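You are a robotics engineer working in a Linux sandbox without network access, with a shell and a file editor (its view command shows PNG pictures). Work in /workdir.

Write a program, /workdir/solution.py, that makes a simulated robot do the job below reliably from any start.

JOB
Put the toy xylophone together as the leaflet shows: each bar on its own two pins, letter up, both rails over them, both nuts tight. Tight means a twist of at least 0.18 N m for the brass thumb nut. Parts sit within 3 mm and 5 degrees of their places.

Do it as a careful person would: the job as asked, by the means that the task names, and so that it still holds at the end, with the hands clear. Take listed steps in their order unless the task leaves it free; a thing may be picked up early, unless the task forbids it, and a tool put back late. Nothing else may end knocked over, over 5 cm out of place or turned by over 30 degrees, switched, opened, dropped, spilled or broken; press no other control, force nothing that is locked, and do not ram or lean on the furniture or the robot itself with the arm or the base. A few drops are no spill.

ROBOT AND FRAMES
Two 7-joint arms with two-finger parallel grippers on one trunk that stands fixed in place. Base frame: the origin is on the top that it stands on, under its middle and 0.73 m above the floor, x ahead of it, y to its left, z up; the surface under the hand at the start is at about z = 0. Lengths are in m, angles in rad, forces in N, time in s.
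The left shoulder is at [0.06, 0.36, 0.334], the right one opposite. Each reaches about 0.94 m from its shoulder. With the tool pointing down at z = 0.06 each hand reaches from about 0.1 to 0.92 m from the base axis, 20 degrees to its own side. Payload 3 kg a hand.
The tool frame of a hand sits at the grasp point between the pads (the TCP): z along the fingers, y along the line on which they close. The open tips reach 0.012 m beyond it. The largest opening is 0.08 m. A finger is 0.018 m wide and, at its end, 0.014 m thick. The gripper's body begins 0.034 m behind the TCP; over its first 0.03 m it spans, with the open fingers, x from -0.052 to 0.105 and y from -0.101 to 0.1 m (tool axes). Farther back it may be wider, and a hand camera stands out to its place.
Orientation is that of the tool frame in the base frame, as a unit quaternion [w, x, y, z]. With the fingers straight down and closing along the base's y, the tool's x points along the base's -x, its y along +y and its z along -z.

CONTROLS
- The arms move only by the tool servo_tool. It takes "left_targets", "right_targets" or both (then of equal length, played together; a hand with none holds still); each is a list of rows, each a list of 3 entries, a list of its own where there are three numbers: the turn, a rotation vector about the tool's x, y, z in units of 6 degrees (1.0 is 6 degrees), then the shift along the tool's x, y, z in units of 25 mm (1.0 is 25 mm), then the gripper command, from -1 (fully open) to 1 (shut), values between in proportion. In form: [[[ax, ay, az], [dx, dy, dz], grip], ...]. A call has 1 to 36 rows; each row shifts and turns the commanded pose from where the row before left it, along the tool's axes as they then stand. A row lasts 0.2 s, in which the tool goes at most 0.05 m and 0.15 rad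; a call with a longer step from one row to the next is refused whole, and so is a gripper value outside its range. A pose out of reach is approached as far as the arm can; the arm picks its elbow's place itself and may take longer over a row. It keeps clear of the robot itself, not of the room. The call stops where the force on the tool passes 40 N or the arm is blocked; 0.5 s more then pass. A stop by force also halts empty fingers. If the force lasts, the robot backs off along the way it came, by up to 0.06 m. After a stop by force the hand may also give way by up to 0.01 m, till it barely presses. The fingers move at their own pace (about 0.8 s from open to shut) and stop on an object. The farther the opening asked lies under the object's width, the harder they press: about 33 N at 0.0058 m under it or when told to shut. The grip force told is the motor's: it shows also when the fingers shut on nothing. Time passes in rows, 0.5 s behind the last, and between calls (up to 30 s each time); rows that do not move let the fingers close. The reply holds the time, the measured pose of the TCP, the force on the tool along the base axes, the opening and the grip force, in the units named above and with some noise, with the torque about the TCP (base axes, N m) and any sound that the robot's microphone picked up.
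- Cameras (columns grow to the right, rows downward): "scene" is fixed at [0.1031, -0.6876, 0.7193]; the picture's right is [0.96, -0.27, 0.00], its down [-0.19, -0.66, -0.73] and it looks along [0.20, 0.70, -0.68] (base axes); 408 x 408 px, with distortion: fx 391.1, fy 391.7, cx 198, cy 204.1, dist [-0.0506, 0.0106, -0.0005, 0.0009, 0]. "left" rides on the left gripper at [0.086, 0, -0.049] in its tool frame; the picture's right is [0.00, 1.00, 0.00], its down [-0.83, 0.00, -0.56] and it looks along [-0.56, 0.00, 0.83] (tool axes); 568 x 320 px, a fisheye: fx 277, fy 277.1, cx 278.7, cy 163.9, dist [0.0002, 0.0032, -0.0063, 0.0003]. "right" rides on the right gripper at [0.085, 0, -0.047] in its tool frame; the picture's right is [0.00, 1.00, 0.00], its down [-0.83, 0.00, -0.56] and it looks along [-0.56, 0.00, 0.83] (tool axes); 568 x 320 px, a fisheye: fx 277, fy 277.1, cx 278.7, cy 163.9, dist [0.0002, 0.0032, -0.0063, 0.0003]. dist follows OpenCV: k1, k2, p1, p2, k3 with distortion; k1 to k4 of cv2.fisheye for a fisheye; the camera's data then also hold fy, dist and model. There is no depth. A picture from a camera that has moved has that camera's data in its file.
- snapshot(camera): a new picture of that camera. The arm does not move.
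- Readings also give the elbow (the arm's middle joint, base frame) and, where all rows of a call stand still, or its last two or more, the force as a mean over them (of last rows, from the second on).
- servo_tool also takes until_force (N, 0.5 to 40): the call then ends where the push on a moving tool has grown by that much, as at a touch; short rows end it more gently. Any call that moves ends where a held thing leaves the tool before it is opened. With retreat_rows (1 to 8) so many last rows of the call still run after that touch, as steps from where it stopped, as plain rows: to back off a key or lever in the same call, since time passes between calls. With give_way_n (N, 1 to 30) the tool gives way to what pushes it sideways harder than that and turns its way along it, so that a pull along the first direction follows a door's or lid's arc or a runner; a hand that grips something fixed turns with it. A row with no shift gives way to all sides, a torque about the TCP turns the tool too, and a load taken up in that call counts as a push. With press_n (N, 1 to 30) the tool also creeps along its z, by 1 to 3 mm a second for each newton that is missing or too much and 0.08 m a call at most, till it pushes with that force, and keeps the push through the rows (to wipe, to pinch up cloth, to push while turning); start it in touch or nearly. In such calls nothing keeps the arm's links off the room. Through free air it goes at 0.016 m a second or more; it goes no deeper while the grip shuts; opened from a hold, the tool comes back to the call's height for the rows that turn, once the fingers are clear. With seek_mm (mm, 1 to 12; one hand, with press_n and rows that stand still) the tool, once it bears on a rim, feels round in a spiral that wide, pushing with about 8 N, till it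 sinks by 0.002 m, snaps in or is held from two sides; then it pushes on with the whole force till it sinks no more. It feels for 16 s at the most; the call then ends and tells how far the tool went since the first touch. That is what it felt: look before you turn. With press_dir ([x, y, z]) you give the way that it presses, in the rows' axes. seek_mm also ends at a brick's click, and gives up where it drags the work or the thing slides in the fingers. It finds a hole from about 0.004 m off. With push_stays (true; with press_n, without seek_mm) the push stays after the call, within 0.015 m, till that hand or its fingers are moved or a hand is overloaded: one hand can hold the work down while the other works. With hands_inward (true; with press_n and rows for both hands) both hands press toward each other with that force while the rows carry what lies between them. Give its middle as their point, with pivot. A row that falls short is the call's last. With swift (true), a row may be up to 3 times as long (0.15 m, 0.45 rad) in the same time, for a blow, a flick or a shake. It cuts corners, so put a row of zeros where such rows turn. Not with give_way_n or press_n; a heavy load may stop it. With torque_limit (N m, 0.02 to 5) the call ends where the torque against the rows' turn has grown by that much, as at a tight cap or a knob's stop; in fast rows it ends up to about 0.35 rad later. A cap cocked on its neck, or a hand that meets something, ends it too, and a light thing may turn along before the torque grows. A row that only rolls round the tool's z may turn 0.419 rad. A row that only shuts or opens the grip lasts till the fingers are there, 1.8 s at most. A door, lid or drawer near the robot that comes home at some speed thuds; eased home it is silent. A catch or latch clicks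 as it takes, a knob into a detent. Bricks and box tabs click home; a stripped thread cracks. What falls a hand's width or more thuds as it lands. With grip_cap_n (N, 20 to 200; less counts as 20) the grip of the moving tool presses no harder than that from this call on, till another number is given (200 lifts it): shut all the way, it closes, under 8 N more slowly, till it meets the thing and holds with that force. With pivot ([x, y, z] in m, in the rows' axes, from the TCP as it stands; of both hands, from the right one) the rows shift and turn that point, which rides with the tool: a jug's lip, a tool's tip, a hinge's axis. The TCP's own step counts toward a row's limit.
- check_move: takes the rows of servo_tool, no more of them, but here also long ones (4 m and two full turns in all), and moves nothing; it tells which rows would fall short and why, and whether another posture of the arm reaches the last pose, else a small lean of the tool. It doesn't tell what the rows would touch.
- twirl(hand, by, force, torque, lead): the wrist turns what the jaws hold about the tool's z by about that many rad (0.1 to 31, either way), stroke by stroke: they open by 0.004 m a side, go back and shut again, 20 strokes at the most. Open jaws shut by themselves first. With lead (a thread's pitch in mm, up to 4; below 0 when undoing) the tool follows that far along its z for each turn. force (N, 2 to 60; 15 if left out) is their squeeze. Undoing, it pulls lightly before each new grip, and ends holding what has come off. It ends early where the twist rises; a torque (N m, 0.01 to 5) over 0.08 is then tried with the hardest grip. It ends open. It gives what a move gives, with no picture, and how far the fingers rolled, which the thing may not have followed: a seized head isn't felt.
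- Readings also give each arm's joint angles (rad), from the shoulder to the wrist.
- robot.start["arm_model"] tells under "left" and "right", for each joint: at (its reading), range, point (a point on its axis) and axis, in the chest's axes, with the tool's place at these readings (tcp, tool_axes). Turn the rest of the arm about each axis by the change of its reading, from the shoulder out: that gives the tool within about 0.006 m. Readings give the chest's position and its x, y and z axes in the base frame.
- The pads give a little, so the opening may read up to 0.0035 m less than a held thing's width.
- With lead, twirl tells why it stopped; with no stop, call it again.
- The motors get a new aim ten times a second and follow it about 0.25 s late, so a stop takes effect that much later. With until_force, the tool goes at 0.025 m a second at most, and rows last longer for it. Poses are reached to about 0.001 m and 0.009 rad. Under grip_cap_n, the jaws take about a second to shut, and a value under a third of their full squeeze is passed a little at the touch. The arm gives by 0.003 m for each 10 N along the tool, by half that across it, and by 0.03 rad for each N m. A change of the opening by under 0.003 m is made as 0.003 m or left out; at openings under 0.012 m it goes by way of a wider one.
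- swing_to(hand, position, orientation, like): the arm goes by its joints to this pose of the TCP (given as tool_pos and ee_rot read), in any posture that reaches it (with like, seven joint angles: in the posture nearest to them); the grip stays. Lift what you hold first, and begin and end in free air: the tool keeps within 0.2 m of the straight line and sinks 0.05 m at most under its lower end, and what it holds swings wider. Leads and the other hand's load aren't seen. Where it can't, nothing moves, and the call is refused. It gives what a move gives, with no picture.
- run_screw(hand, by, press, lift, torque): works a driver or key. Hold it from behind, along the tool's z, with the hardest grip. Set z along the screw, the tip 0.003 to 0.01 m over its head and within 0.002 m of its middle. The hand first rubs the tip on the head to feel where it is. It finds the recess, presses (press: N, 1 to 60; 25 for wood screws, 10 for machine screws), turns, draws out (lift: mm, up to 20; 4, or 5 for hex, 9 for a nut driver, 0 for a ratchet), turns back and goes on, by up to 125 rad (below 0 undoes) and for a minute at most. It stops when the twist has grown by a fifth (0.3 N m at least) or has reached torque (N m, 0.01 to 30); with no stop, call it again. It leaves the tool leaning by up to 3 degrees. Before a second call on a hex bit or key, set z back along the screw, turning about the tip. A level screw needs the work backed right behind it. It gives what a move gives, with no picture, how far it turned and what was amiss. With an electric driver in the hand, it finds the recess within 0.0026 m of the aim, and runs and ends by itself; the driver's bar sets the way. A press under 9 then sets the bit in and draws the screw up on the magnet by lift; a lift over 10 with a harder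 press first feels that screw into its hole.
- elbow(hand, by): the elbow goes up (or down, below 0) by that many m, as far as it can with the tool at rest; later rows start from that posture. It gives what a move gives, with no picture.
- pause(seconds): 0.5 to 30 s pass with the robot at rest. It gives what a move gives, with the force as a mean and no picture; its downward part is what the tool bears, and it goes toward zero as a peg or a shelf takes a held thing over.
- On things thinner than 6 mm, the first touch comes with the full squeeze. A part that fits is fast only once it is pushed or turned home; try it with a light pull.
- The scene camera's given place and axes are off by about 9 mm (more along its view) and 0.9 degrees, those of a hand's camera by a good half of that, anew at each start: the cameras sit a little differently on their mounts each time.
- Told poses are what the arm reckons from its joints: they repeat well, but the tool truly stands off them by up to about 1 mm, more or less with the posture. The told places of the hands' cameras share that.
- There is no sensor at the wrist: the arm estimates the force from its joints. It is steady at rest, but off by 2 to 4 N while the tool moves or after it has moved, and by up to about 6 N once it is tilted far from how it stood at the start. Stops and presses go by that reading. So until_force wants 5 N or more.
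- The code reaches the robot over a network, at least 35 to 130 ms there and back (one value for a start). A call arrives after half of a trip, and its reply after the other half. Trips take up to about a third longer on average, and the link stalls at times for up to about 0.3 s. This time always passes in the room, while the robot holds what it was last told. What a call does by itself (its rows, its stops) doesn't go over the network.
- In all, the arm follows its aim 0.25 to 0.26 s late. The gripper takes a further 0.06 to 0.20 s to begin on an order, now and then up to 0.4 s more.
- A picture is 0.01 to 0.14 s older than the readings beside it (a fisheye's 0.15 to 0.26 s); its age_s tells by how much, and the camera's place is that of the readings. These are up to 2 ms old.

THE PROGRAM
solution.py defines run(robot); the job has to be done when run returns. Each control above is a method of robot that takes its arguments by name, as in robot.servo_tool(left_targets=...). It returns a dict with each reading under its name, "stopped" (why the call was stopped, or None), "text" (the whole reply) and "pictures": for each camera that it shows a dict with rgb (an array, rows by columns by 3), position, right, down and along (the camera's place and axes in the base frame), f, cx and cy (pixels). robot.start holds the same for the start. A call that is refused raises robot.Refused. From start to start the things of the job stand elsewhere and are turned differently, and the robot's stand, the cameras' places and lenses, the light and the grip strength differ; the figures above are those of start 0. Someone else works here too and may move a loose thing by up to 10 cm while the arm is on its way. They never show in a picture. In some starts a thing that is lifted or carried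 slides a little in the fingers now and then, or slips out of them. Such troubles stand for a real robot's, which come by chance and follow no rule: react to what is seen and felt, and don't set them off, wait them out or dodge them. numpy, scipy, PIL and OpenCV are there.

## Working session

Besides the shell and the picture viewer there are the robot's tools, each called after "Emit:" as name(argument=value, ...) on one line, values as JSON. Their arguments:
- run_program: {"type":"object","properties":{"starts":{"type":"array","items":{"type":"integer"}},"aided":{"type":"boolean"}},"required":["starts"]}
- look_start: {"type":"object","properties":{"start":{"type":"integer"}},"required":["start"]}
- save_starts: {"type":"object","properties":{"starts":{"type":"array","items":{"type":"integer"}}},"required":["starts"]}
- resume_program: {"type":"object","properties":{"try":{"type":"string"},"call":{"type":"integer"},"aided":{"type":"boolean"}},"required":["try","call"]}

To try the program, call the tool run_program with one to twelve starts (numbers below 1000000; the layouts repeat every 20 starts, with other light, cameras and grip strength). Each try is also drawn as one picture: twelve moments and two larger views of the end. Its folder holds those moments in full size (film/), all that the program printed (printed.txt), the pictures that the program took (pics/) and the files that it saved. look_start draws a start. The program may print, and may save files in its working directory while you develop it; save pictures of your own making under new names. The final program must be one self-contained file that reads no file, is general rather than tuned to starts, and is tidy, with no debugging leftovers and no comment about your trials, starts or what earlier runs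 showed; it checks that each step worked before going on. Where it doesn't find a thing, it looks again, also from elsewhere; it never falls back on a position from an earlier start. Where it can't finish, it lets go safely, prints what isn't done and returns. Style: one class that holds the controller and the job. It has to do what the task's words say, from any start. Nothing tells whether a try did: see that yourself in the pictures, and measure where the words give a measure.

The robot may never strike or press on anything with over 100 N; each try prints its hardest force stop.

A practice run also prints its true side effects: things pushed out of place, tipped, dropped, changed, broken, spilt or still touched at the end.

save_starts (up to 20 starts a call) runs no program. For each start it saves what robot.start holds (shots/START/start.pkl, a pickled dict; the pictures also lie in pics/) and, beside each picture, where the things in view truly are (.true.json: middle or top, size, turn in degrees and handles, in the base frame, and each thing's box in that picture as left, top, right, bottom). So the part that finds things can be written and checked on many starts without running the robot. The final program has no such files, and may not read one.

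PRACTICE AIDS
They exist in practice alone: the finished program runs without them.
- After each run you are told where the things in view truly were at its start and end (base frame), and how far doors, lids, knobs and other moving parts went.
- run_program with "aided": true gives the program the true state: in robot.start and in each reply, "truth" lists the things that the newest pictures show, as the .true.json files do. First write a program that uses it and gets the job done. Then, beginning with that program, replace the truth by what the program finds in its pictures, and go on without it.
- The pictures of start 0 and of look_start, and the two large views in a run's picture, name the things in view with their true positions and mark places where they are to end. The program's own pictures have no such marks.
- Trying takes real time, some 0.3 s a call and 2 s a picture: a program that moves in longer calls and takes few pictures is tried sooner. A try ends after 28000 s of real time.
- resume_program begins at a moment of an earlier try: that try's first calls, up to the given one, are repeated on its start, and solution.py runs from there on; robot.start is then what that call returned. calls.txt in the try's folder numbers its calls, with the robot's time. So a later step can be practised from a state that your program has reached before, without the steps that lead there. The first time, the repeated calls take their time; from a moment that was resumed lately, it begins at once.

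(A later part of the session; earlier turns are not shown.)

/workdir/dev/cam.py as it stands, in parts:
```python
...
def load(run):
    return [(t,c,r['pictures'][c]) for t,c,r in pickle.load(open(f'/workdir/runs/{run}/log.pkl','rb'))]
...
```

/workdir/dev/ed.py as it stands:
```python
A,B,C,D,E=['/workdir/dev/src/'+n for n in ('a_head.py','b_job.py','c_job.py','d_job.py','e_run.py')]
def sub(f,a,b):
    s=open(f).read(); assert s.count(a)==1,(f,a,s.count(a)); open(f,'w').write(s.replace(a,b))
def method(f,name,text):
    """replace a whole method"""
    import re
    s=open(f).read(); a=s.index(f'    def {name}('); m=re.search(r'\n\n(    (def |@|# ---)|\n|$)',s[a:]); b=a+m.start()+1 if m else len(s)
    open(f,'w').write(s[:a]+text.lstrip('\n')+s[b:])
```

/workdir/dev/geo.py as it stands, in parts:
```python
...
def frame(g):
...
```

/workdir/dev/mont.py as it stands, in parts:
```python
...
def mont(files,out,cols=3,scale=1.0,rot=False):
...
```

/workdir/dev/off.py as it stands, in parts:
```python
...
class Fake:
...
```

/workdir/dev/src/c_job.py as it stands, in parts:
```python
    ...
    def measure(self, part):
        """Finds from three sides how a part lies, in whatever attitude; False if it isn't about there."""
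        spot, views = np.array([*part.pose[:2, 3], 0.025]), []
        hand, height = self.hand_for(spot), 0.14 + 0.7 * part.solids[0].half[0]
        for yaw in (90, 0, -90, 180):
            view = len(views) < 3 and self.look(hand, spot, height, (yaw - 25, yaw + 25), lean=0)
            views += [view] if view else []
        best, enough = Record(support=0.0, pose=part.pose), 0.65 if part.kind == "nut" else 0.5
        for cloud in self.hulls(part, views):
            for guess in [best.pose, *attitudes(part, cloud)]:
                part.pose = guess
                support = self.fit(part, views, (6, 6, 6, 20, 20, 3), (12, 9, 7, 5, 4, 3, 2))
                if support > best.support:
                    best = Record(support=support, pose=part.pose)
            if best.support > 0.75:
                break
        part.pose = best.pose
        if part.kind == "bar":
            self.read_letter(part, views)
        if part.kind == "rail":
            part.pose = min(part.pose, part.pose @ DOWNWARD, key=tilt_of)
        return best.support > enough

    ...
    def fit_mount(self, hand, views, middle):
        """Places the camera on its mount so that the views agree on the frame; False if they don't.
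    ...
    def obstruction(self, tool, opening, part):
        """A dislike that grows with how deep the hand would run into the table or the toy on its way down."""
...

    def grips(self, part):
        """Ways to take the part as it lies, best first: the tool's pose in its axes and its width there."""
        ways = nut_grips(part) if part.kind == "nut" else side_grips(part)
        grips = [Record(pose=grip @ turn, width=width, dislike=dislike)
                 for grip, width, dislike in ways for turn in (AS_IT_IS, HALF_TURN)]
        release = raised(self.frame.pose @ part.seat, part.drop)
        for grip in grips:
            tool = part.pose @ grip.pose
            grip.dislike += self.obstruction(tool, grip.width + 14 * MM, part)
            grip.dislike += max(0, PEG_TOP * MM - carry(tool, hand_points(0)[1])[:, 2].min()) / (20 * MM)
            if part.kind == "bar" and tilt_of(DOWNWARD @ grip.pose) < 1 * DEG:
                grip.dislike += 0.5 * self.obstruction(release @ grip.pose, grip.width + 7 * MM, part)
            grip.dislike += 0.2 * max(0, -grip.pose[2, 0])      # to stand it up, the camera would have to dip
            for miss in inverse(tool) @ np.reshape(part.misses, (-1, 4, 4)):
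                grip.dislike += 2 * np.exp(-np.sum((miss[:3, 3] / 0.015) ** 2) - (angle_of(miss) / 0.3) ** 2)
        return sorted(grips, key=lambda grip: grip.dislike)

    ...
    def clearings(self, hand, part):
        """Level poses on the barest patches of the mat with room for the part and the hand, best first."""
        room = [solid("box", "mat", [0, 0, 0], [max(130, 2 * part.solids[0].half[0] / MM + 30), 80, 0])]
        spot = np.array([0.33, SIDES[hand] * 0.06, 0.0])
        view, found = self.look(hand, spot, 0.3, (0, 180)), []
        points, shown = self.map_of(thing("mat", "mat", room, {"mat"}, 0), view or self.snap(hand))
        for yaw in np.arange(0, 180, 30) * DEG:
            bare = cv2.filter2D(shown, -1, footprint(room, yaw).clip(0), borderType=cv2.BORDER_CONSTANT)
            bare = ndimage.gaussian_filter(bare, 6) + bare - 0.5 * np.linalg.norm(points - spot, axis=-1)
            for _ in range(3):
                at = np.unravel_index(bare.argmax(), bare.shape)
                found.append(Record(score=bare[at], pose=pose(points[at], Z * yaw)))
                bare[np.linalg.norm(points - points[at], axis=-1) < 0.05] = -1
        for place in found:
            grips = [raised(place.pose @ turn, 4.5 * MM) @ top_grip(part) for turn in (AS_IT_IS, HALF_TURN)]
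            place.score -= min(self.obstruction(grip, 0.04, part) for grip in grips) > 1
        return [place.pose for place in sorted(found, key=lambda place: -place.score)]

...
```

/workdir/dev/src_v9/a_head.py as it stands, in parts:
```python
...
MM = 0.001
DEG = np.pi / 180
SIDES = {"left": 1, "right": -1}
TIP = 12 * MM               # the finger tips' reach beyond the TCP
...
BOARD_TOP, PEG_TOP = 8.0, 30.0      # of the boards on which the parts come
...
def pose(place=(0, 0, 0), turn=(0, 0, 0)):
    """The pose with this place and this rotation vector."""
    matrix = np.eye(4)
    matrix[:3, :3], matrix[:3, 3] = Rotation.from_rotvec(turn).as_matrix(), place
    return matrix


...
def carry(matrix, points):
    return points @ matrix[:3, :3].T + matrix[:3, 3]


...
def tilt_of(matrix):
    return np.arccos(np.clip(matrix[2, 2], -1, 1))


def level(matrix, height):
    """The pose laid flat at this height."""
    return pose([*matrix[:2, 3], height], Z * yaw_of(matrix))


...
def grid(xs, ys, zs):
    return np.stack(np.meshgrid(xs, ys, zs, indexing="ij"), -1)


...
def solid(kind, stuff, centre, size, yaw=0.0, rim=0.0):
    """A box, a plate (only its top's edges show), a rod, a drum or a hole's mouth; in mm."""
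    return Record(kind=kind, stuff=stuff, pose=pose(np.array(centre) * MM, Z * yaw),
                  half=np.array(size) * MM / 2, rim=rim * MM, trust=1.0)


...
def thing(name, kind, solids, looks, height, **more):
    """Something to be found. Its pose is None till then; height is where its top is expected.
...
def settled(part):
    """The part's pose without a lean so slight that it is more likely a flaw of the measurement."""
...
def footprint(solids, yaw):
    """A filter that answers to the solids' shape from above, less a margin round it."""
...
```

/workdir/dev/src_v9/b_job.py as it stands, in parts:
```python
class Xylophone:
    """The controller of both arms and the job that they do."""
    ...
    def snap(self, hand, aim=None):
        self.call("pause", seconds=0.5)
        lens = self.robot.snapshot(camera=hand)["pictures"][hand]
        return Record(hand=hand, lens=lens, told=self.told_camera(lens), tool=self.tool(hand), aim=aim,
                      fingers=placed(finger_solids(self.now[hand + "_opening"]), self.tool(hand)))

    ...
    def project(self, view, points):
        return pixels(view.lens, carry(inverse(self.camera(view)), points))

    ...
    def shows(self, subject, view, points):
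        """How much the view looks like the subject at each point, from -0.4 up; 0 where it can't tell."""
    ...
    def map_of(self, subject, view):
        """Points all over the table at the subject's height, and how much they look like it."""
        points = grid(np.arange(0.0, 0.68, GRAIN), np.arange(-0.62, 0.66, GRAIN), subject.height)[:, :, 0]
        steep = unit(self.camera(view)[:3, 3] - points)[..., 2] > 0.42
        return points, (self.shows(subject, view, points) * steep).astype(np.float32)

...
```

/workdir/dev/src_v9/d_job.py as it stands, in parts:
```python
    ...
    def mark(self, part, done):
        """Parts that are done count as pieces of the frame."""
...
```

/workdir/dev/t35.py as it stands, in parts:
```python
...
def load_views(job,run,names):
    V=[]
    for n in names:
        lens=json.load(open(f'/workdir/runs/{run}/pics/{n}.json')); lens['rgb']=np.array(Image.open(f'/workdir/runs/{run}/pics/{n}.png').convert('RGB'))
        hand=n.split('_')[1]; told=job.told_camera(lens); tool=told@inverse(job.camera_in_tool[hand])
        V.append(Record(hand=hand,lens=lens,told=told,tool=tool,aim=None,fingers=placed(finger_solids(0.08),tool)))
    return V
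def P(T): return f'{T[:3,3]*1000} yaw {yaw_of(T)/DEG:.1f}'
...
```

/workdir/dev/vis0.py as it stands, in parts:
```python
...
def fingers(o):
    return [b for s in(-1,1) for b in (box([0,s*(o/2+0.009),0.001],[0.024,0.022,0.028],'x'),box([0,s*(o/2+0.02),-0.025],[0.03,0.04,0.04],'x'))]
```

View /tmp/a.png

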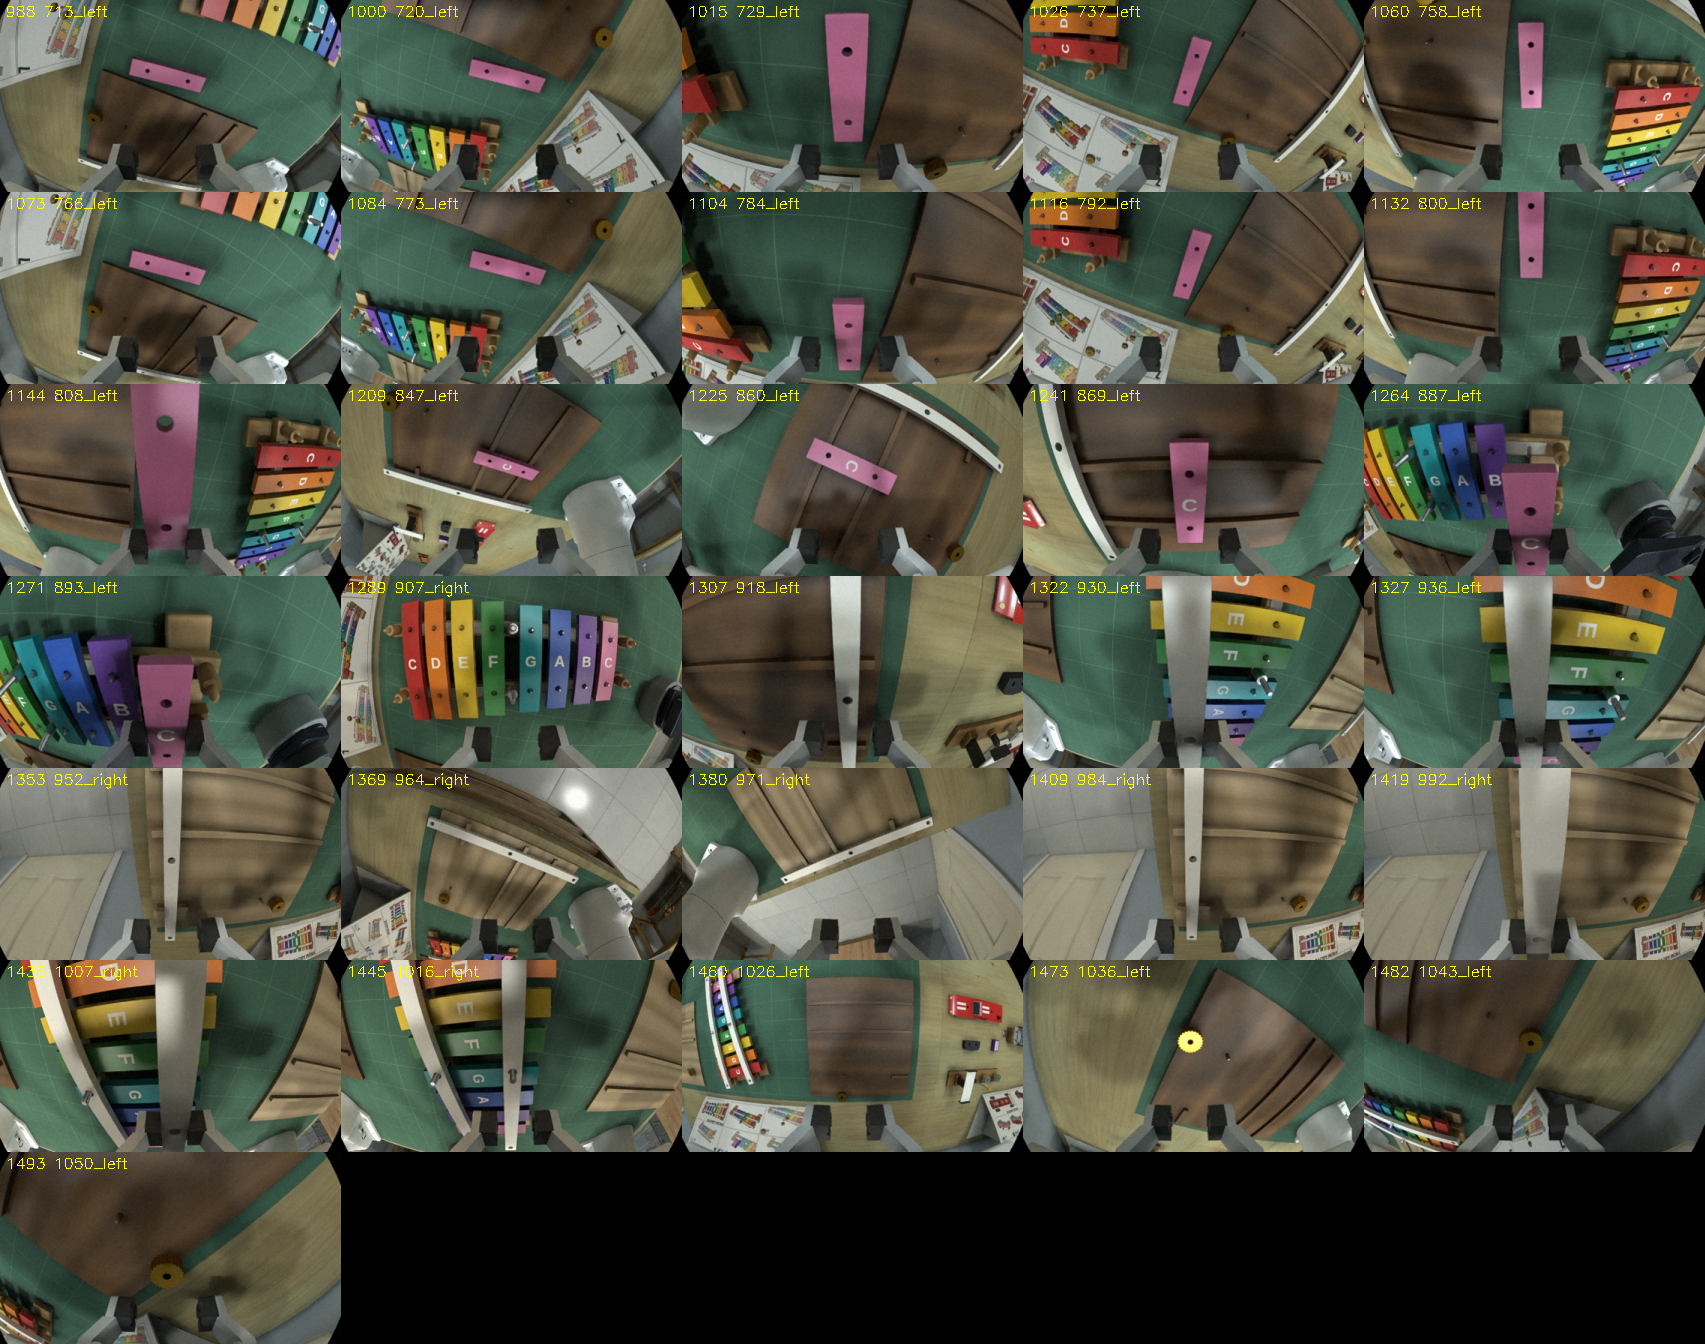

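```bash
cd /workdir/dev; cat /tmp/o1 | cut -c1-130; python3 - <<'E'
# compact call pattern per start, to spot irregular steps
for r in ('113',):
    L=[l.split() for l in open(f'/workdir/runs/045_start{r}/calls.txt')]
    s='';t0=0
    for n,t,_,c in L:
        t=float(t)
        if c=='pause': t0=t; continue
        s+={'swing_to':'w','servo_tool':f's{t-t0:.1f} ','snapshot':f'[{n}:{t:.0f}] '}.get(c,c); t0=t
        if c=='snapshot' and len(s.split('\n')[-1])>150: s+='\n'
    print(s)
E
```

```text
033_start20 left 0.88 [ 0.49 -1.54  5.49] ['0 True dF 0.00 dM 0.03 0.01 cpu 9']
033_start20 right 0.91 [ 2.49 -0.48  7.99] ['0 True dF 0.01 dM 0.02 0.01 cpu 9']
033_start21 left 0.89 [ 0.75  1.98 -1.73] ['0 True dF 0.00 dM 0.05 0.01 cpu 10']
033_start21 right 0.88 [-5.55 -5.37  5.67] ['0 True dF 0.01 dM 0.04 0.01 cpu 9']
033_start25 left 0.89 [3.46 0.79 1.67] ['0 True dF 0.00 dM 0.04 0.01 cpu 10']
w[3:3] ww[7:9] w[10:14] w[13:19] s1.8 w[17:23] w[20:28] w[23:32] wwwww[30:47] w[33:52] w[36:56] s1.8 w[40:60] w[43:65] w[46:70] wwww[52:81] ww[56:86] ww[60:97] 
wwwwws1.2 [68:115] s1.8 [71:118] s2.4 s1.3 s2.2 [76:125] wwwwww[84:136] s2.8 [87:140] s1.4 [90:143] s0.9 s1.6 s1.5 s1.6 [96:150] wwwwwwws1.2 [106:169] 
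s2.4 [109:173] s2.4 s1.0 s1.4 s1.4 [115:180] wwwwww[123:191] s2.9 [126:195] s1.5 [129:198] s1.1 s1.6 s1.0 s1.7 [135:204] wwwwwwws0.9 [145:223] s1.8 [148:226] 
s2.4 s1.0 s1.4 s1.4 [154:234] wwwwwwww[164:248] s2.9 [167:252] s1.4 [170:255] s1.0 s1.8 s1.5 s1.8 [176:262] wwwwwws1.0 [185:280] s1.6 [188:283] s2.4 s1.2 s2.2 [193:290] 
wwwwww[201:300] s2.9 [204:304] s1.5 [207:307] s1.0 s1.6 s1.0 s1.6 [213:313] wwws1.0 [219:323] s1.8 [222:326] s2.4 s1.2 s1.4 s1.4 [228:334] wwwwwwww[238:348] 
s2.9 [241:352] s1.5 [244:355] s1.0 s1.8 s0.9 s1.8 [250:362] wwwwwws1.0 [259:380] s1.6 [262:383] s2.5 s1.2 s2.1 [267:390] wwwwww[275:401] s2.8 [278:405] 
s1.5 [281:407] s1.1 s1.7 s1.5 s1.8 [287:415] wwwwwwws1.0 [297:433] s1.7 [300:436] s2.4 s1.0 s2.2 [305:442] wwwwww[313:453] s2.9 [316:457] s1.5 [319:459] 
s1.3 s1.6 s1.0 s1.8 [325:466] wwwwwwws1.0 [335:484] s1.6 [338:487] s2.5 s1.0 s1.4 s1.3 [344:494] wwwwwwww[354:508] s2.9 [357:512] s1.5 [360:515] s1.2 s1.6 s1.5 s1.8 [366:522] 
ww[370:530] wws0.8 [375:540] s1.9 [378:543] s2.4 s1.0 s2.9 [383:551] ww[387:555] s1.9 [390:558] s1.5 [393:561] s1.1 s3.0 s1.0 s1.6 [399:569] wwwwwwws0.9 [409:587] 
s1.7 [412:590] s2.4 s1.0 s2.2 [417:596] wwwww[424:606] s2.1 [427:610] s1.5 [430:612] s1.0 s3.0 s1.4 s1.6 [436:621] wwww[442:630] ww[446:636] ww[450:641] 
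www[455:648] w[458:652] w[461:656] wwws1.0 [467:668] s1.6 [470:670] s2.5 s1.0 s2.2 [475:677] ww[479:683] s1.6 [482:686] s1.6 [485:688] s1.1 s1.6 s1.5 s1.2 [491:695] 
w[494:699] s1.3 s2.2 s2.6 s1.4 s0.7 s4.8 s1.5 s2.6 s0.7 s1.4 s0.8 s4.8 s1.0 s2.9 s0.8 s1.4 s0.8 s4.8 s1.4 s2.8 s0.8 s1.4 s0.8 s4.8 s1.0 s2.7 s0.8 s1.4 s0.8 s4.8 s1.4 s2.8 s0.8 s1.4 s0.8 s4.9 s1.0 s2.8 s0.8 s1.4 s0.8 s4.8 s1.4 s2.8 s0.8 s1.4 s0.8 s4.9 s1.4 s2.6 s0.8 s1.3 s0.8 s4.5 s1.5 s1.0 s0.7 s1.4 s0.8 s2.6 s1.4 s1.0 s0.9 s1.4 s0.8 s2.6 s1.0 s1.0 s0.8 s1.4 s0.8 s1.0 s1.0 s0.8 s0.7 s1.4 s0.8 s1.5 s1.0 s1.4 [576:838] 
ww[580:843] www[585:853] w[588:856] w[591:862] ws1.0 [595:872] s1.6 [598:875] s2.4 s1.4 s2.2 [603:882] ww[607:888] s1.6 [610:890] s1.5 [613:893] s1.2 s1.4 s1.5 s1.2 [619:900] 
wwww[625:909] s1.2 s0.8 s2.6 s1.4 s0.8 s4.7 s1.5 s2.6 s0.8 s1.4 s0.7 s4.8 s1.9 s2.8 s0.8 s1.4 s0.7 s4.8 s1.5 s2.7 s0.8 s1.4 s0.8 s4.8 s1.4 s2.8 s0.8 s1.4 s0.8 s4.8 s1.6 s2.8 s0.8 s1.4 s0.8 s4.8 s1.4 s2.8 s0.8 s1.4 s0.8 s4.8 s1.4 s2.8 s0.8 s1.4 s0.8 s4.8 s1.4 s2.6 s0.8 s1.4 s0.7 s4.4 s1.9 s1.0 s0.8 s1.4 s0.8 s3.2 s0.9 s1.0 s0.8 s1.4 s0.8 s2.6 s1.4 s1.0 s0.8 s1.4 s0.8 s1.1 s1.0 s0.8 s0.8 s1.4 s0.8 s0.9 s1.0 s1.4 [707:1048] 
ww[711:1057] ww[715:1066] ww[719:1074] w[722:1078] s5.5 wwws1.2 
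```

```bash
cd /workdir/dev; grep -h "STOP" ../runs/*/out.txt | grep -v "torque\|as much as\|held thing" | sed 's/^ *//' | cut -c1-150 | sort | uniq -c | sort -rn | head -20; grep -l "STOP.*force" ../runs/03*/out.txt ../runs/04*/out.txt; python3 - <<'E'
for r in ('113',):
    L=[l.split() for l in open(f'/workdir/runs/045_start{r}/calls.txt')]
    s='';t0=0;prev=''
    for n,t,_,c in L:
        t=float(t)
        if c=='swing_to': s+=(f' {t-t0:.1f}' if prev==c else f'\n{n}@{t:.0f}: {t-t0:.1f}')
        t0=t; prev=c
    print(' | '.join(l for l in s.split('\n') if len(l.split())>3))
E
cat /tmp/o1 | wc -l
```

```text
      9 STOP servo_tool stopped in row 5 (right hand): it sank and bears again, or is held from two sides; the commanded pose is now t
      5 STOP twirl the jaws are shut, and hold nothing
      3 STOP servo_tool stopped in row 5 (left hand): it sank and bears again, or is held from two sides; the commanded pose is now th
      3 STOP servo_tool stopped in row 3 (left hand): the arm was blocked (hand on something outside); the commanded pose is now the measured one
      2 STOP twirl the grip shut on nothing
      2 STOP servo_tool stopped in row 5 (left hand): the force on the tool passed its limit at 40 N (the readings are from after the 
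      2 STOP servo_tool stopped in row 4 (left hand): the force on the tool passed its limit at 40 N (the readings are from after the 
      2 STOP servo_tool stopped in row 3 (left hand): the force on the tool passed its limit at 40 N (the readings are from after the 
      2 STOP servo_tool stopped in row 18 (left hand): the force on the tool passed its limit at 40 N (the readings are from after the
      2 STOP servo_tool stopped in row 16 (left hand): the force on the tool passed its limit at 40 N (the readings are from after the
      2 STOP servo_tool stopped in row 10 (left hand): the force on the tool passed its limit at 40 N (the readings are from after the
      1 STOP twirl it turns too hard, or the strokes slip, at about 0.37 N m
      1 STOP twirl it turns too hard, or the strokes slip, at about 0.35 N m
      1 STOP swing_to stopped (left hand): the force on the tool passed its limit at 46 N (the readings are from after the stop); th
      1 STOP swing_to stopped (left hand): the force on the tool passed its limit at 42 N (the readings are from after the stop); th
      1 STOP swing_to stopped (left hand): the force on the tool passed its limit at 40 N (the readings are from after the stop); th
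      1 STOP servo_tool stopped in row 6 (right hand): the force on the tool passed its limit at 40 N (the readings are from after the
      1 STOP servo_tool stopped in row 6 (left hand): the arm was blocked; the commanded pose is now the measured one
      1 STOP servo_tool stopped in row 6 (left hand): the arm was blocked (hand on something outside); the commanded pose is now the measured one
      1 STOP servo_tool stopped in row 5 (right hand): the force on the tool passed its limit at 40 N (the readings are from after the
../runs/030_start1/out.txt
../runs/030_start12/out.txt
../runs/030_start3/out.txt
../runs/030_start6/out.txt
../runs/032_start0/out.txt
../runs/032_start1/out.txt
../runs/032_start12/out.txt
../runs/032_start8/out.txt
../runs/033_start20/out.txt
../runs/033_start25/out.txt
../runs/033_start26/out.txt
../runs/033_start27/out.txt
../runs/033_start28/out.txt
../runs/033_start35/out.txt
../runs/036_start41/out.txt
../runs/037_start41/out.txt
../runs/039_start41/out.txt
../runs/040_start41/out.txt
../runs/041_start41/out.txt
../runs/042_start41/out.txt
../runs/043_start101/out.txt
../runs/044_start101/out.txt
24@36: 3.7 1.9 3.2 1.3 3.2 | 47@74: 3.8 2.4 1.6 2.1 | 61@102: 4.6 5.8 1.7 1.7 1.7 | 77@129: 4.0 1.2 1.3 1.5 1.3 1.1 | 97@152: 1.9 1.6 1.7 6.3 1.6 1.7 2.1 | 116@184: 3.7 1.3 1.3 1.5 1.1 1.1 | 136@207: 2.2 1.8 1.9 5.5 1.7 1.6 2.1 | 155@236: 2.4 1.3 1.3 1.2 1.7 1.7 1.8 1.7 | 177@264: 2.3 2.1 2.1 5.3 1.9 1.9 | 194@293: 3.2 1.2 1.2 1.4 1.1 1.1 | 214@318: 4.8 1.4 1.6 | 229@336: 2.6 1.3 1.3 1.2 1.7 1.8 1.8 1.8 | 251@364: 2.4 2.1 2.3 5.2 2.0 1.9 | 268@393: 3.5 1.3 1.2 1.4 1.1 1.1 | 288@417: 2.2 1.7 1.9 4.8 1.6 1.7 2.0 | 306@445: 3.1 1.3 1.2 1.2 1.2 1.1 | 326@468: 2.1 1.7 1.7 5.0 1.7 1.7 1.6 | 345@497: 2.7 1.3 1.3 1.2 1.5 1.7 1.6 1.6 | 400@571: 2.1 1.9 1.9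 4.8 1.7 1.7 1.6 | 418@599: 2.9 1.8 1.7 1.3 1.2 | 437@623: 2.0 2.4 2.6 1.3 | 451@643: 1.6 2.1 1.8 | 462@662: 6.3 1.5 1.9 | 581@846: 2.8 2.5 3.4 | 620@901: 1.8 2.1 2.5 1.6 | 724@1085: 1.6 1.6 1.8
6
```

```bash
cd /workdir/dev; for f in $(grep -l "passed its limit" ../runs/0[2-4]*/out.txt); do echo "== $f"; grep -n -B4 -A2 "passed its limit" $f | grep -v TRUTH | cut -c1-210 | sed 's/  */ /g' | head -14; done | tail -90
```

```text
== ../runs/021_start5/out.txt
35-HEIGHT [-0. 0. 3.]
36- STOP servo_tool stopped in row 3 (left hand): the force on the tool changed by as much as was asked (hand on the other arm); t
37- slide False [331.4 9.9 76.1] err [ 36.4 101.2 70.5] [-0.3, 1.93, -0.21] F [0.4, -1.6, -1.8] op 0.037 q [ 2.1 -0.5 -1.5 2.7 -0.8 0.7 0.6]
38- slide True [367.9 111.2 143.4] err [0. 0.1 0.9] [-0.0, 0.0, -0.0] F [0.2, -2.9, -0.8] op 0.0 q [ 2.1 -0.5 -1.5 2.7 -0.8 0.7 0.6]
39: STOP servo_tool stopped in row 10 (left hand): the force on the tool passed its limit at 40 N (the readings are from after the
40- ROLL 0.7 {'swift': False} went 31 [373.4 105.7 145.8] F [-1.2, -1.9, -0.8] grip 0.1 q [ 2.1 -0.6 -1.6 2.6 -0.9 0.8 0.1]
41-OPENING 0.0 [-0.01, -0.01, -0.13]
== ../runs/022_start11/out.txt
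54- fit#13 v6 thumb nut 0.20 [233.8 -3.4 69.1] r[ 0. -0. 176.2] d [-3. -0.5 0.6] r[-0. -0. 0.] 
55-HEIGHT [-0. -0. 3.]
56- slide True [230.7 -3.7 76. ] err [0.2 0.2 0.3] [0.0, -0.11, 0.11] F [-0.6, 0.2, -0.2] op 0.0358 q [ 0.1 0.3 0.9 2.7 -0.7 0.4 -1.5]
57- slide True [230.8 -3.5 73.3] err [ 0. -0.1 2.9] [0.0, -0.11, -0.0] F [-1.9, 3.4, 12.1] op 0.0246 q [ 0.1 0.3 0.9 2.7 -0.7 0.4 -1.5]
58: STOP servo_tool stopped in row 10 (left hand): the force on the tool passed its limit at 40 N (the readings are from after the
59- ROLL 0.7 {'swift': False} went 33 [229.8 -2.6 75.3] F [-0.8, 0.8, -0.4] grip 22.9 q [-0. 0.4 1. 2.7 -0.8 0.4 -2. ]
60-OPENING 0.0253 [0.08, -0.1, 0.02]
== ../runs/025_start8/out.txt
534- fit#198 v85 frame 0.79 [274.8 0.7 0.1] r[ 0. -0. -93.5] d [-0.2 0.1 0.1] r[0. 0. 0.] 
535- slide True [240.1 2.8 91.6] err [ 0.1 -0.2 0.4] [0.12, 0.17, -0.32] F [0.7, -1.1, -1.4] op 0.0254 q [-0.6 -0.5 1.9 2.6 1.1 0.6 -1. ]
536- STOP servo_tool stopped in row 3 (left hand): the force on the tool changed by as much as was asked; the commanded pose now li
537- slide False [240.1 2.8 84.1] err [-0.3 -0.1 5.1] [0.12, 0.17, -0.32] F [-1.3, -1.1, 0.6] op 0.025 q [-0.6 -0.5 1.9 2.6 1.1 0.6 -1. ]
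538: STOP servo_tool stopped in row 5 (left hand): the force on the tool passed its limit at 40 N (the readings are from after the 
539- NOTE the left tool went since the first touch [0.001, 0.0006, -0.0019]
540- slide True [241.4 2.8 115. ] err [ 0.3 0.9 -0.7] [-0.0, -0.0, -0.07] F [0.9, -1.5, -1.8] op 0.0319 q [-0.5 -0.5 1.7 2.7 1. 0.6 -1. ]
== ../runs/026_start12/out.txt
151- fit#81 v25 yellow bar 0.18 [226. 310.3 20.2] r[-33. -0.4 -0.2] d [3.6 7.2 0.8] r[27.1 -1.4 2. ] 
152- fit#82 v25 yellow bar 0.09 [223.9 306.9 16.7] r[114.7 -0.1 0. ] d [ 1.6 -9.4 -0.9] r[24.7 2.1 -1.3] 
153- <measure True
154- >pick yellow bar t=284.3 n=175
155: STOP swing_to stopped (left hand): the force on the tool passed its limit at 46 N (the readings are from after the stop); th
156: NOTE stopped (left hand) the force on the tool passed its limit at 46 N (the readings are from after the stop); the commanded pose is now the measured one
157- swing 0 tilt 46 49 49 rot 45 z 0.15 0.15 0.17 dev 0.01 [ 0.4 0.3 -0.6 2.3 1.6 0.8 -1.5] [-0.4 -0.1 0.6 0. 0.1 -0.2 0.7] [638.3 345.3 168.2] err 0.45
158: STOP swing_to stopped (left hand): the force on the tool passed its limit at 42 N (the readings are from after the stop); th
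159: NOTE stopped (left hand) the force on the tool passed its limit at 42 N (the readings are from after the stop); the commanded pose is now the measured one
160- swing 0 tilt 51 53 53 rot 29 z 0.16 0.16 0.17 dev 0.00 [ 0.2 0.3 -0.3 2.3 1.8 0.7 -1.2] [-0.3 -0.1 0.5 0. 0.1 -0.2 0.4] [630.1 343.5 174.7] err 0.33
161: STOP swing_to stopped (left hand): the force on the tool passed its limit at 40 N (the readings are from after the stop); th
162: NOTE stopped (left hand) the force on the tool passed its limit at 40 N (the readings are from after the stop); the commanded pose is now the measured one
163- swing 0 tilt 54 54 53 rot 25 z 0.15 0.15 0.18 dev 0.00 [-0. 0.3 -0.1 2.3 2. 0.6 -1.1] [-0.2 -0. 0.4 -0. 0.1 -0.2 0.4] [620.4 332.7 176.9] err 0.31
164- swing 1 tilt 49 49 45 rot 25 z 0.22 0.22 0.22 dev 0.00 [ 0.5 0.1 -0.4 2.4 2.1 0.3 -0.2] [ 0.3 -0.1 -0.2 0.1 0.1 -0.2 0.4] [549.9 276.1 216.9] err 0.29
== ../runs/030_start3/out.txt
317- fit#163 v48 orange bar 0.96 [386.2 -23.9 3.3] r[ 1.1 -2.6 -130.3] d [ 0.8 -0. -1.3] r[-0. -0.1 -0.1] 
318- slide True [386.2 -23.9 48.3] err [-0.6 -0.1 0.1] [-0.3, 0.11, -0.32] F [1.6, -1.5, 0.0] op 0.038 q [-0.5 1.1 1.2 2.4 -1.4 1. -2.3]
320- fit#164 v49 orange bar 0.72 [386.2 -23.9 3.9] r[ 0.1 -0.1 -130.3] d [ 0. -0. 0.6] r[0.1 0.1 0. ] 
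321: STOP servo_tool stopped in row 5 (right hand): the force on the tool passed its limit at 40 N (the readings are from after the
322- slide False [386.2 -23.9 13.9] err [-1. 0. 21.] [-0.2, 0.16, -0.18] F [0.0, -2.2, -1.1] op 0.038 q [-0.5 1.1 1.2 2.3 -1.5 1. -2.3]
323- slide True [385.2 -23.9 115. ] err [-0.2 -0.4 -0.1] [-0.1, -0.05, 0.0] F [2.1, -1.4, -1.0] op 0.038 q [-0.7 1. 1.4 2.4 -1.3 1.1 -2.4]
--
473- fit#247 v68 orange bar 0.95 [386.5 -23.8 4.2] r[ 1.6 -3. -130.3] d [0.5 0.2 0.2] r[-0.1 0.1 -0. ] 
474- slide True [380.4 -30.9 49.2] err [ 0.5 0.4 -0.8] [0.01, 0.26, -0.17] F [0.0, -2.6, 0.9] op 0.038 q [-0.6 1.1 1.2 2.4 -1.5 1. -2.3]
476- fit#248 v69 orange bar 0.94 [386.6 -24. 3.9] r[ 0.1 -0. -130.3] d [ 0.1 0.2 -0.3] r[ 0.1 0.1 -0. ] 
477: STOP servo_tool stopped in row 6 (right hand): the force on the tool passed its limit at 40 N (the readings are from after the
478- slide False [380.5 -31.2 13.9] err [-0.2 0.5 20.6] [0.11, 0.3, -0.01] F [1.6, 0.5, -1.5] op 0.038 q [-0.6 1.1 1.2 2.4 -1.5 1. -2.3]
479- slide True [380.3 -30.7 115. ] err [-0.7 -0.2 0.5] [-0.1, -0.05, -0.15] F [1.3, -2.1, -1.5] op 0.038 q [-0.7 1. 1.4 2.4 -1.3 1.1 -2.4]
== ../runs/032_start0/out.txt
676- slide True [ 496.2 -282.5 54.1] err [-0.1 -0. -0.2] [-0.04, 0.11, 0.03] F [0.5, 1.8, 0.9] op 0.0399 q [-1.2 1.1 1.2 2.4 -1.5 1. 0.3]
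678- fit#244 v106 thumb nut 0.81 [ 496.2 -282.5 8.4] r[-0.1 0.1 -0. ] d [-0. -0. -0.3] r[-0.1 0.1 -0. ] 
679- slide True [ 496.2 -282.5 18.9] err [0.3 0.1 1.5] [0.04, -0.11, 0.13] F [-1.9, 0.0, 5.7] op 0.0398 q [-1.2 1.1 1.2 2.4 -1.5 1. 0.3]
680: STOP servo_tool stopped in row 1 (right hand): the force on the tool passed its limit at 40 N (the readings are from after the
681- slide True [ 497.1 -281.9 115. ] err [-1. -0.3 -0.7] [0.0, -0.0, 0.0] F [0.7, 0.3, -0.6] op 0.0322 q [-1.3 1. 1.4 2.5 -1.3 1.1 0.2]
682- <pick None
== ../runs/032_start8/out.txt
1623- slide True [255.9 33.6 73.5] err [0.1 0. 2.5] [0.0, 0.0, 0.0] F [-1.4, -0.4, 6.1] op 0.0254 q [-0.5 -0.9 1.8 2.6 1.4 0.9 0.9]
1624- ROLL 4.2 {} went 241 [256. 33.6 75.4] F [-0.5, 0.2, 5.3] grip 21.7 q [-0.8 -0.4 2.1 2.7 0.9 0.4 -3. ]
1625- slide True [255.6 33.3 76.1] err [-0.3 0.1 0. ] [-0.51, 0.03, -0.51] F [-0.6, -0.5, -2.0] op 0.0374 q [-0.5 -0.9 1.8 2.7 1.4 0.9 0.9]
1626- slide True [255.1 33.3 73.5] err [0. 0. 2.5] [-0.0, 0.0, 0.0] F [-1.2, 0.7, 4.0] op 0.0254 q [-0.5 -0.9 1.8 2.6 1.4 0.9 0.9]
1627: STOP servo_tool stopped in row 18 (left hand): the force on the tool passed its limit at 40 N (the readings are from after the
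1628- ROLL 4.2 {} went 185 [254.5 33.3 75.2] F [-0.9, -0.2, 0.4] grip 22.4 q [-0.7 -0.5 1.9 2.7 1.1 0.6 -2.2]
1629- slide True [255.6 33.3 76.1] err [-0.6 0.2 0.1] [-0.1, -0.05, -0.67] F [-0.4, -1.0, -0.9] op 0.0374 q [-0.5 -0.9 1.8 2.6 1.4 0.9 1. ]
1630- slide True [254.8 33.4 73.6] err [0. 0. 2.5] [-0.05, 0.1, 0.0] F [-4.0, -0.4, 6.0] op 0.025 q [-0.5 -0.9 1.8 2.6 1.4 0.9 1. ]
1631- ROLL 4.2 {} went 240 [255.6 33.7 73.8] F [-1.6, -2.6, -1.6] grip 21.7 q [-0.8 -0.4 2. 2.7 1. 0.5 -3. ]
1632- slide True [255.6 33.3 76.1] err [0.6 0.5 0.5] [-0.26, 0.01, -0.51] F [0.4, -1.7, 0.3] op 0.0369 q [-0.5 -0.9 1.8 2.6 1.4 0.9 1. ]
1633- slide True [255.8 34. 74. ] err [0. 0. 2.5] [-0.0, 0.0, -0.0] F [-3.5, 2.4, 6.7] op 0.025 q [-0.5 -0.9 1.8 2.7 1.4 0.9 1. ]
1634: STOP servo_tool stopped in row 15 (left hand): the force on the tool passed its limit at 40 N (the readings are from after the
1635- ROLL 4.2 {} went 149 [255.5 33.7 75.4] F [-2.5, -0.5, -1.9] grip 21.8 q [-0.6 -0.7 1.9 2.7 1.2 0.7 -1.6]
1636- slide True [255.6 33.3 76.1] err [-0.3 0.2 -0.6] [-0.1, -0.05, -0.61] F [-0.6, -0.9, -0.3] op 0.0367 q [-0.5 -0.9 1.8 2.6 1.4 0.9 1.1]
== ../runs/039_start41/out.txt
77- travel left 0 [341.2 -24.7 114.8] q [ 2.3 0.8 -1.3 2.4 1.1 0.9 0.2] risk [0.1] calls 1 cpu 0.2
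78- slide True [340.7 -24.9 41.2] err [-0.6 -0.6 0.3] [0.0, 0.11, -0.23] F [0.8, -0.3, 0.1] op 0.0 q [ 2.1 0.9 -1.1 2.3 1.3 0.8 0.1]
79- STOP servo_tool stopped in row 13 (left hand): the force on the tool changed by as much as was asked; the commanded pose now l
80- slide False [340.7 -24.9 17.2] err [-0.1 0.2 4.1] [-0.0, -0.0, 0.34] F [0.9, -0.8, 2.1] op 0.0 q [ 2.1 0.9 -1. 2.3 1.3 0.7 0.1]
81: STOP servo_tool stopped in row 3 (left hand): the force on the tool passed its limit at 40 N (the readings are from after the 
82- slide False [375.6 -24.7 21.3] err [-30.6 -1.1 -0.2] [-0.0, 0.11, -0.11] F [-1.1, -0.3, 3.5] op 0.0001 q [ 2.1 0.9 -1. 2.3 1.3 0.7 0.1]
83- slide True [345. -25.8 115. ] err [-0.2 1.1 -0.1] [0.0, -0.0, -0.0] F [2.1, -1.1, -1.7] op 0.0 q [ 2.3 0.7 -1.3 2.4 1. 0.8 0.2]
--
114- travel left 0 [341.2 -25.2 115.1] q [ 2.3 0.9 -1.4 2.4 1.2 1. 0.2] risk [0.1] calls 1 cpu 0.2
115- slide True [341.3 -24.9 41.1] err [ 0.4 -0.1 -0.3] [0.11, 0.11, -0.23] F [0.1, -1.5, -0.2] op 0.0 q [ 2.1 0.9 -1.1 2.3 1.3 0.8 0.1]
116- STOP servo_tool stopped in row 12 (left hand): the force on the tool changed by as much as was asked; the commanded pose now l
117- slide False [341.3 -24.9 17.1] err [ 0.9 -0.1 4.2] [0.0, -0.11, -0.34] F [0.7, -2.2, -0.7] op 0.0 q [ 2.1 0.9 -1. 2.3 1.3 0.7 0.1]
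118: STOP servo_tool stopped in row 3 (left hand): the force on the tool passed its limit at 40 N (the readings are from after the 
119- slide False [377.2 -25. 21.3] err [-32.5 -0.5 -0.3] [0.0, 0.11, -0.0] F [-0.4, -0.7, -1.0] op 0.0 q [ 2.1 0.9 -1. 2.3 1.3 0.7 0.1]
```

```bash
cd /workdir/dev; grep -n "def thing" -A14 src/a_head.py; grep -n "def likeness" -A32 src/a_head.py; grep -n "def grid" -A6 src/a_head.py; grep -n "MAST_FOOT =" -B3 -A3 src/a_head.py; ls ../runs/045_start116/pics | grep png | sort -n | sed -n '68,84p' | tr '\n' ' '; cat /tmp/o1 | wc -l
```

```text
138:def thing(name, kind, solids, looks, height, **more):
139-    """Something to be found. Its pose is None till then; height is where its top is expected.
140-
141-    A part also has its seat on the frame, and the heights above that at which it meets its pins
142-    (entry) and at which the hand lets go of it (drop).
143-    """
144-    return Record(name=name, kind=kind, solids=solids, looks=looks, height=height * MM,
145-                  pose=None, home=None, done=False, loose=kind == "nut", misses=[], **more)
146-
147-
148-def make_frame():
149-    solids = [solid("box", "wood", [x, 0, 8], [31, length, 12], rim=2)
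150-              for x, length in ((-135.3, 160), (135.3, 120))]
151-    for side in (-1, 1):
152-        middle, yaw = side * beam_y(0), -side * np.arctan(TAPER)
371:def likeness(rgb, stuffs):
372-    """How likely it is that each pixel shows one of these materials."""
373-    spread = np.array([0.065, 0.075, 0.35])
374-    tone, odds = tone_of(rgb) / spread, {}
375-    for name, (shaded, glossy) in TONES.items():
376-        off, span = tone - shaded / spread, (glossy - shaded) / spread
377-        off -= np.clip(off @ span / (span @ span), 0, 1)[..., None] * span
378-        odds[name] = np.exp(-0.5 * np.sum(off ** 2, -1))
379-    return sum(odds[name] for name in stuffs) / (sum(odds.values()) + 1e-3)
380-
381-
382-def contrast(stuff, behind):
383-    """The weights that turn a step in tone into 1 for this material's edge in front of that one."""
384-    if stuff == "dark":
385-        return -Z
386-    back = TONES[behind].mean(0) if behind else np.array([0, -0.2, 4.2])
387-    step = TONES[stuff].mean(0) - back
388-    weights = step * [1, 1, 0.15]
389-    return weights / (weights @ step + 1e-3)
390-
391-
392-def find_edges(lens, spots, normals, contrasts, reach):
393-    """The offset along each normal of the likeliest edge within reach, and its strength."""
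394-    steps = np.arange(-reach - 3, reach + 4)
395-    strip = spots[:, None] + steps[:, None] * normals[:, None]
396-    sideways = (normals[:, ::-1] * [1, -1])[:, None]
397-    rgb = sum(colours_at(lens, strip + k * sideways) for k in (-1, 0, 1)) / 3
398-    slope, tone = np.linalg.norm(rgb[:, 2:] - rgb[:, :-2], axis=2), tone_of(rgb)
399-    fitting = np.clip(2.5 * np.einsum("nsk,nk->ns", tone[:, 1:-5] - tone[:, 5:-1], contrasts), 0, 1)
400-    before, here, after = slope[:, 1:-3], slope[:, 2:-2], slope[:, 3:-1]
401-    score = ((here >= before) & (here > after)) * fitting * here / (here + 15)
402-    score *= np.exp(-0.5 * (steps[3:-3] / (0.7 * reach)) ** 2)
403-    offsets = steps[3:-3] + 0.5 * (before - after) / np.minimum(before - 2 * here + after, -1e-6)
105:def grid(xs, ys, zs):
106-    return np.stack(np.meshgrid(xs, ys, zs, indexing="ij"), -1)
107-
108-
109-AS_IT_IS = np.eye(4)
110-HALF_TURN = pose(turn=Z * np.pi)
111-DOWNWARD = pose(turn=Y * np.pi)
193-    return thing("leaflet", "leaflet", [margin], {"white", "steel"}, 0, sheet=sheet)
194-
195-
196:MAST_FOOT = upright("rod", "dark", 0, 0, 0, 95, 70)
197-
198-
199-def finger_solids(opening):
386_right.png 397_left.png 400_left.png 407_left.png 415_left.png 418_left.png 421_left.png 426_left.png 429_left.png 434_left.png 437_left.png 441_left.png 448_left.png 451_left.png 456_left.png 460_left.png 463_left.png 8
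```

```bash
cd /workdir/dev; python3 - <<'E'
from ed import *
sub(A,'''loose=kind == "nut", misses=[], **more)''','''loose=kind == "nut", misses=[], views=[], **more)''')
sub(A,'''def make_frame():''','''def make_mat(length=0.0):
    """A bare patch of the mat with room for a part of this length and for the fingers."""
    return thing("mat", "mat", [solid("box", "mat", [0, 0, 0], [max(130, length / MM + 30), 80, 0])], {"mat"}, 0)


def make_frame():''')
sub(C,'''        room = [solid("box", "mat", [0, 0, 0], [max(130, 2 * part.solids[0].half[0] / MM + 30), 80, 0])]
        spot = np.array([0.33, SIDES[hand] * 0.06, 0.0])
''','''        mat, spot = make_mat(2 * part.solids[0].half[0]), np.array([0.33, SIDES[hand] * 0.06, 0.0])
''')
sub(C,'''self.map_of(thing("mat", "mat", room, {"mat"}, 0), view or self.snap(hand))''','''self.map_of(mat, view or self.snap(hand))''')
sub(C,'''footprint(room, yaw).clip(0)''','''footprint(mat.solids, yaw).clip(0)''')
sub(C,'''        part.pose = best.pose
        if part.kind == "bar":''','''        part.pose, part.views = best.pose, views
        if part.kind == "bar":''')
sub(C,'''    def grips(self, part):
''','''    def off_mat(self, part, grips):
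        """For each grip, the share of the finger tips that would go low over anything but the mat, such as a board."""
        along, out = np.linspace(-9, 9, 5) * MM, np.linspace(7, 21, 8) * MM
        tips = np.array([carry(part.pose @ grip.pose, grid(along, np.outer([-1, 1], grip.width / 2 + out), TIP))
                         for grip in grips]).reshape(len(grips), -1, 3)
        bare = np.any([self.shows(make_mat(), view, tips * [1, 1, 0]) > 0 for view in part.views], 0)
        return np.mean((tips[..., 2] < (BOARD_TOP - 2) * MM) & ~bare, 1)

    def grips(self, part):
''')
sub(C,'''        for grip in grips:
            tool = part.pose @ grip.pose
            grip.dislike += self.obstruction(tool, grip.width + 14 * MM, part)
''','''        for grip, off_mat in zip(grips, self.off_mat(part, grips)):
            tool = part.pose @ grip.pose
            grip.dislike += self.obstruction(tool, grip.width + 14 * MM, part) + 10 * np.sqrt(off_mat)
''')
E
cat > t42.py <<'E'
from t35 import *
st=pickle.load(open('/workdir/shots/112/start.pkl','rb'))
job=Xylophone(Fake(st)); run='045_start116'
names=sorted((os.path.basename(p)[:-4] for p in glob.glob(f'/workdir/runs/{run}/pics/*.png') if not '/000' in p),key=lambda n:int(n.split('_')[0]))
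A=load_views(job,run,names[:13]); A[0].aim=np.array([0.36,0.01,0.02]); job.spot(job.frame,A[0]); F=level(job.frame.pose,0)
for V in (A[1:7],A[7:13]): print(job.fit_mount(V[0].hand,V,F[:3,3]))
print(P(job.frame.pose)); pickle.dump((job.mount,job.frame.pose),open('/tmp/c116.pkl','wb'))
print({h:job.mount[h].round(6).tolist() for h in SIDES},job.frame.pose.round(6).tolist())
E
python3 t42.py
cat > t43.py <<'E'
from t35 import *
st=pickle.load(open('/workdir/shots/112/start.pkl','rb'))
job=Xylophone(Fake(st)); run='045_start116'
job.mount,job.frame.pose=pickle.load(open('/tmp/c116.pkl','rb'))
for b in job.bars[:7]: b.pose=job.frame.pose@b.seat; job.mark(b,True)
pink=job.bars[7]; ims=[]
for names in (['415_left','418_left','421_left'],['434_left','437_left','441_left']):
    V=load_views(job,run,names); 
    V[1].aim=np.array([0.4,0.15,0.0]); print(job.spot(pink,V[1]),P(pink.pose))
    it=iter(V); job.look=lambda *a,**k: next(it,None); job.hand_for=lambda s:'left'
    print(job.measure(pink),P(pink.pose),tilt_of(pink.pose)/DEG); pink.pose=settled(pink)
    t=time.time(); G=job.grips(pink); print(time.time()-t); O=job.off_mat(pink,G)
    for g,o in list(zip(G,O))[:30]: print(f'{g.pose[0,3]*1000:.0f} {g.dislike:.1f} {o:.2f}',end=' | ')
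    print()
    for v in V:
        im=cv2.resize(v.lens['rgb'][...,::-1],None,fx=2,fy=2,interpolation=cv2.INTER_CUBIC)
        pts=carry(pink.pose,grid(np.linspace(-55,55,28)*MM,np.outer([-1,1],12*MM+np.linspace(7,21,8)*MM),0).reshape(-1,3))*[1,1,0]
        bare=np.any([job.shows(make_mat(),w,pts)>0 for w in V],0)
        for u,b in zip(job.project(v,pts),bare): cv2.circle(im,tuple((u*2+.5).round().astype(int)),1,(0,255,0) if b else (0,0,255),-1)
        ims.append(im[40:500,280:860])
mont(ims,'/tmp/a.png',3,1)
E
python3 t43.py
```

```text
True
True
[295.01   9.02   0.  ] yaw -170.2
{'left': [[0.999967, -0.007691, -0.002688, 0.00128], [0.0077, 0.999965, 0.003306, 0.003277], [0.002662, -0.003326, 0.999991, -0.003455], [0.0, 0.0, 0.0, 1.0]], 'right': [[0.999952, -0.007317, 0.00647, -0.00455], [0.007306, 0.999972, 0.001663, -0.000931], [-0.006482, -0.001615, 0.999978, -0.004494], [0.0, 0.0, 0.0, 1.0]]} [[-0.985311, 0.170768, -0.000936, 0.295006], [-0.170768, -0.985311, 0.00013, 0.009015], [-0.0009, 0.000288, 1.0, 0.0], [0.0, 0.0, 0.0, 1.0]]
0.9167193000784797 [405.69 174.06   2.31] yaw 8.1
True [404.5  173.32   4.57] yaw -171.8 178.19974421610112
0.47422194480895996
43 2.4 0.00 | 43 2.4 0.00 | 34 3.1 0.01 | 34 3.1 0.01 | 26 8.3 0.04 | 26 8.3 0.04 | 19 11.4 0.06 | 19 11.4 0.06 | 12 11.9 0.11 | 12 11.9 0.11 | 7 12.0 0.14 | 7 12.0 0.14 | 2 12.1 0.16 | 2 12.1 0.16 | 0 12.1 0.17 | 0 12.1 0.17 | -2 12.4 0.19 | -2 12.4 0.19 | -7 12.9 0.21 | -7 12.9 0.21 | -12 13.3 0.23 | -12 13.3 0.23 | -19 14.1 0.28 | -19 14.1 0.28 | -26 14.5 0.28 | -26 14.5 0.28 | -34 15.4 0.33 | -34 15.4 0.33 | -43 16.0 0.35 | -43 16.0 0.35 | 
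0.6555363158005244 [404.13 173.3    4.51] yaw 8.2
True [404.32 173.2    4.67] yaw -171.8 179.50500382265204
0.4929077625274658
43 2.4 0.00 | 43 2.4 0.00 | 34 3.0 0.01 | 34 3.0 0.01 | 26 8.3 0.04 | 26 8.3 0.04 | 19 11.3 0.06 | 19 11.3 0.06 | 12 11.7 0.10 | 12 11.7 0.10 | 2 12.0 0.16 | 2 12.0 0.16 | 0 12.1 0.17 | 0 12.1 0.17 | 7 12.1 0.15 | 7 12.1 0.15 | -2 12.3 0.19 | -2 12.3 0.19 | -7 12.7 0.20 | -7 12.7 0.20 | -12 13.5 0.25 | -12 13.5 0.25 | -19 13.8 0.25 | -19 13.8 0.25 | -26 14.6 0.29 | -26 14.6 0.29 | -34 15.4 0.34 | -34 15.4 0.34 | -43 16.2 0.38 | -43 16.2 0.38 | 
```

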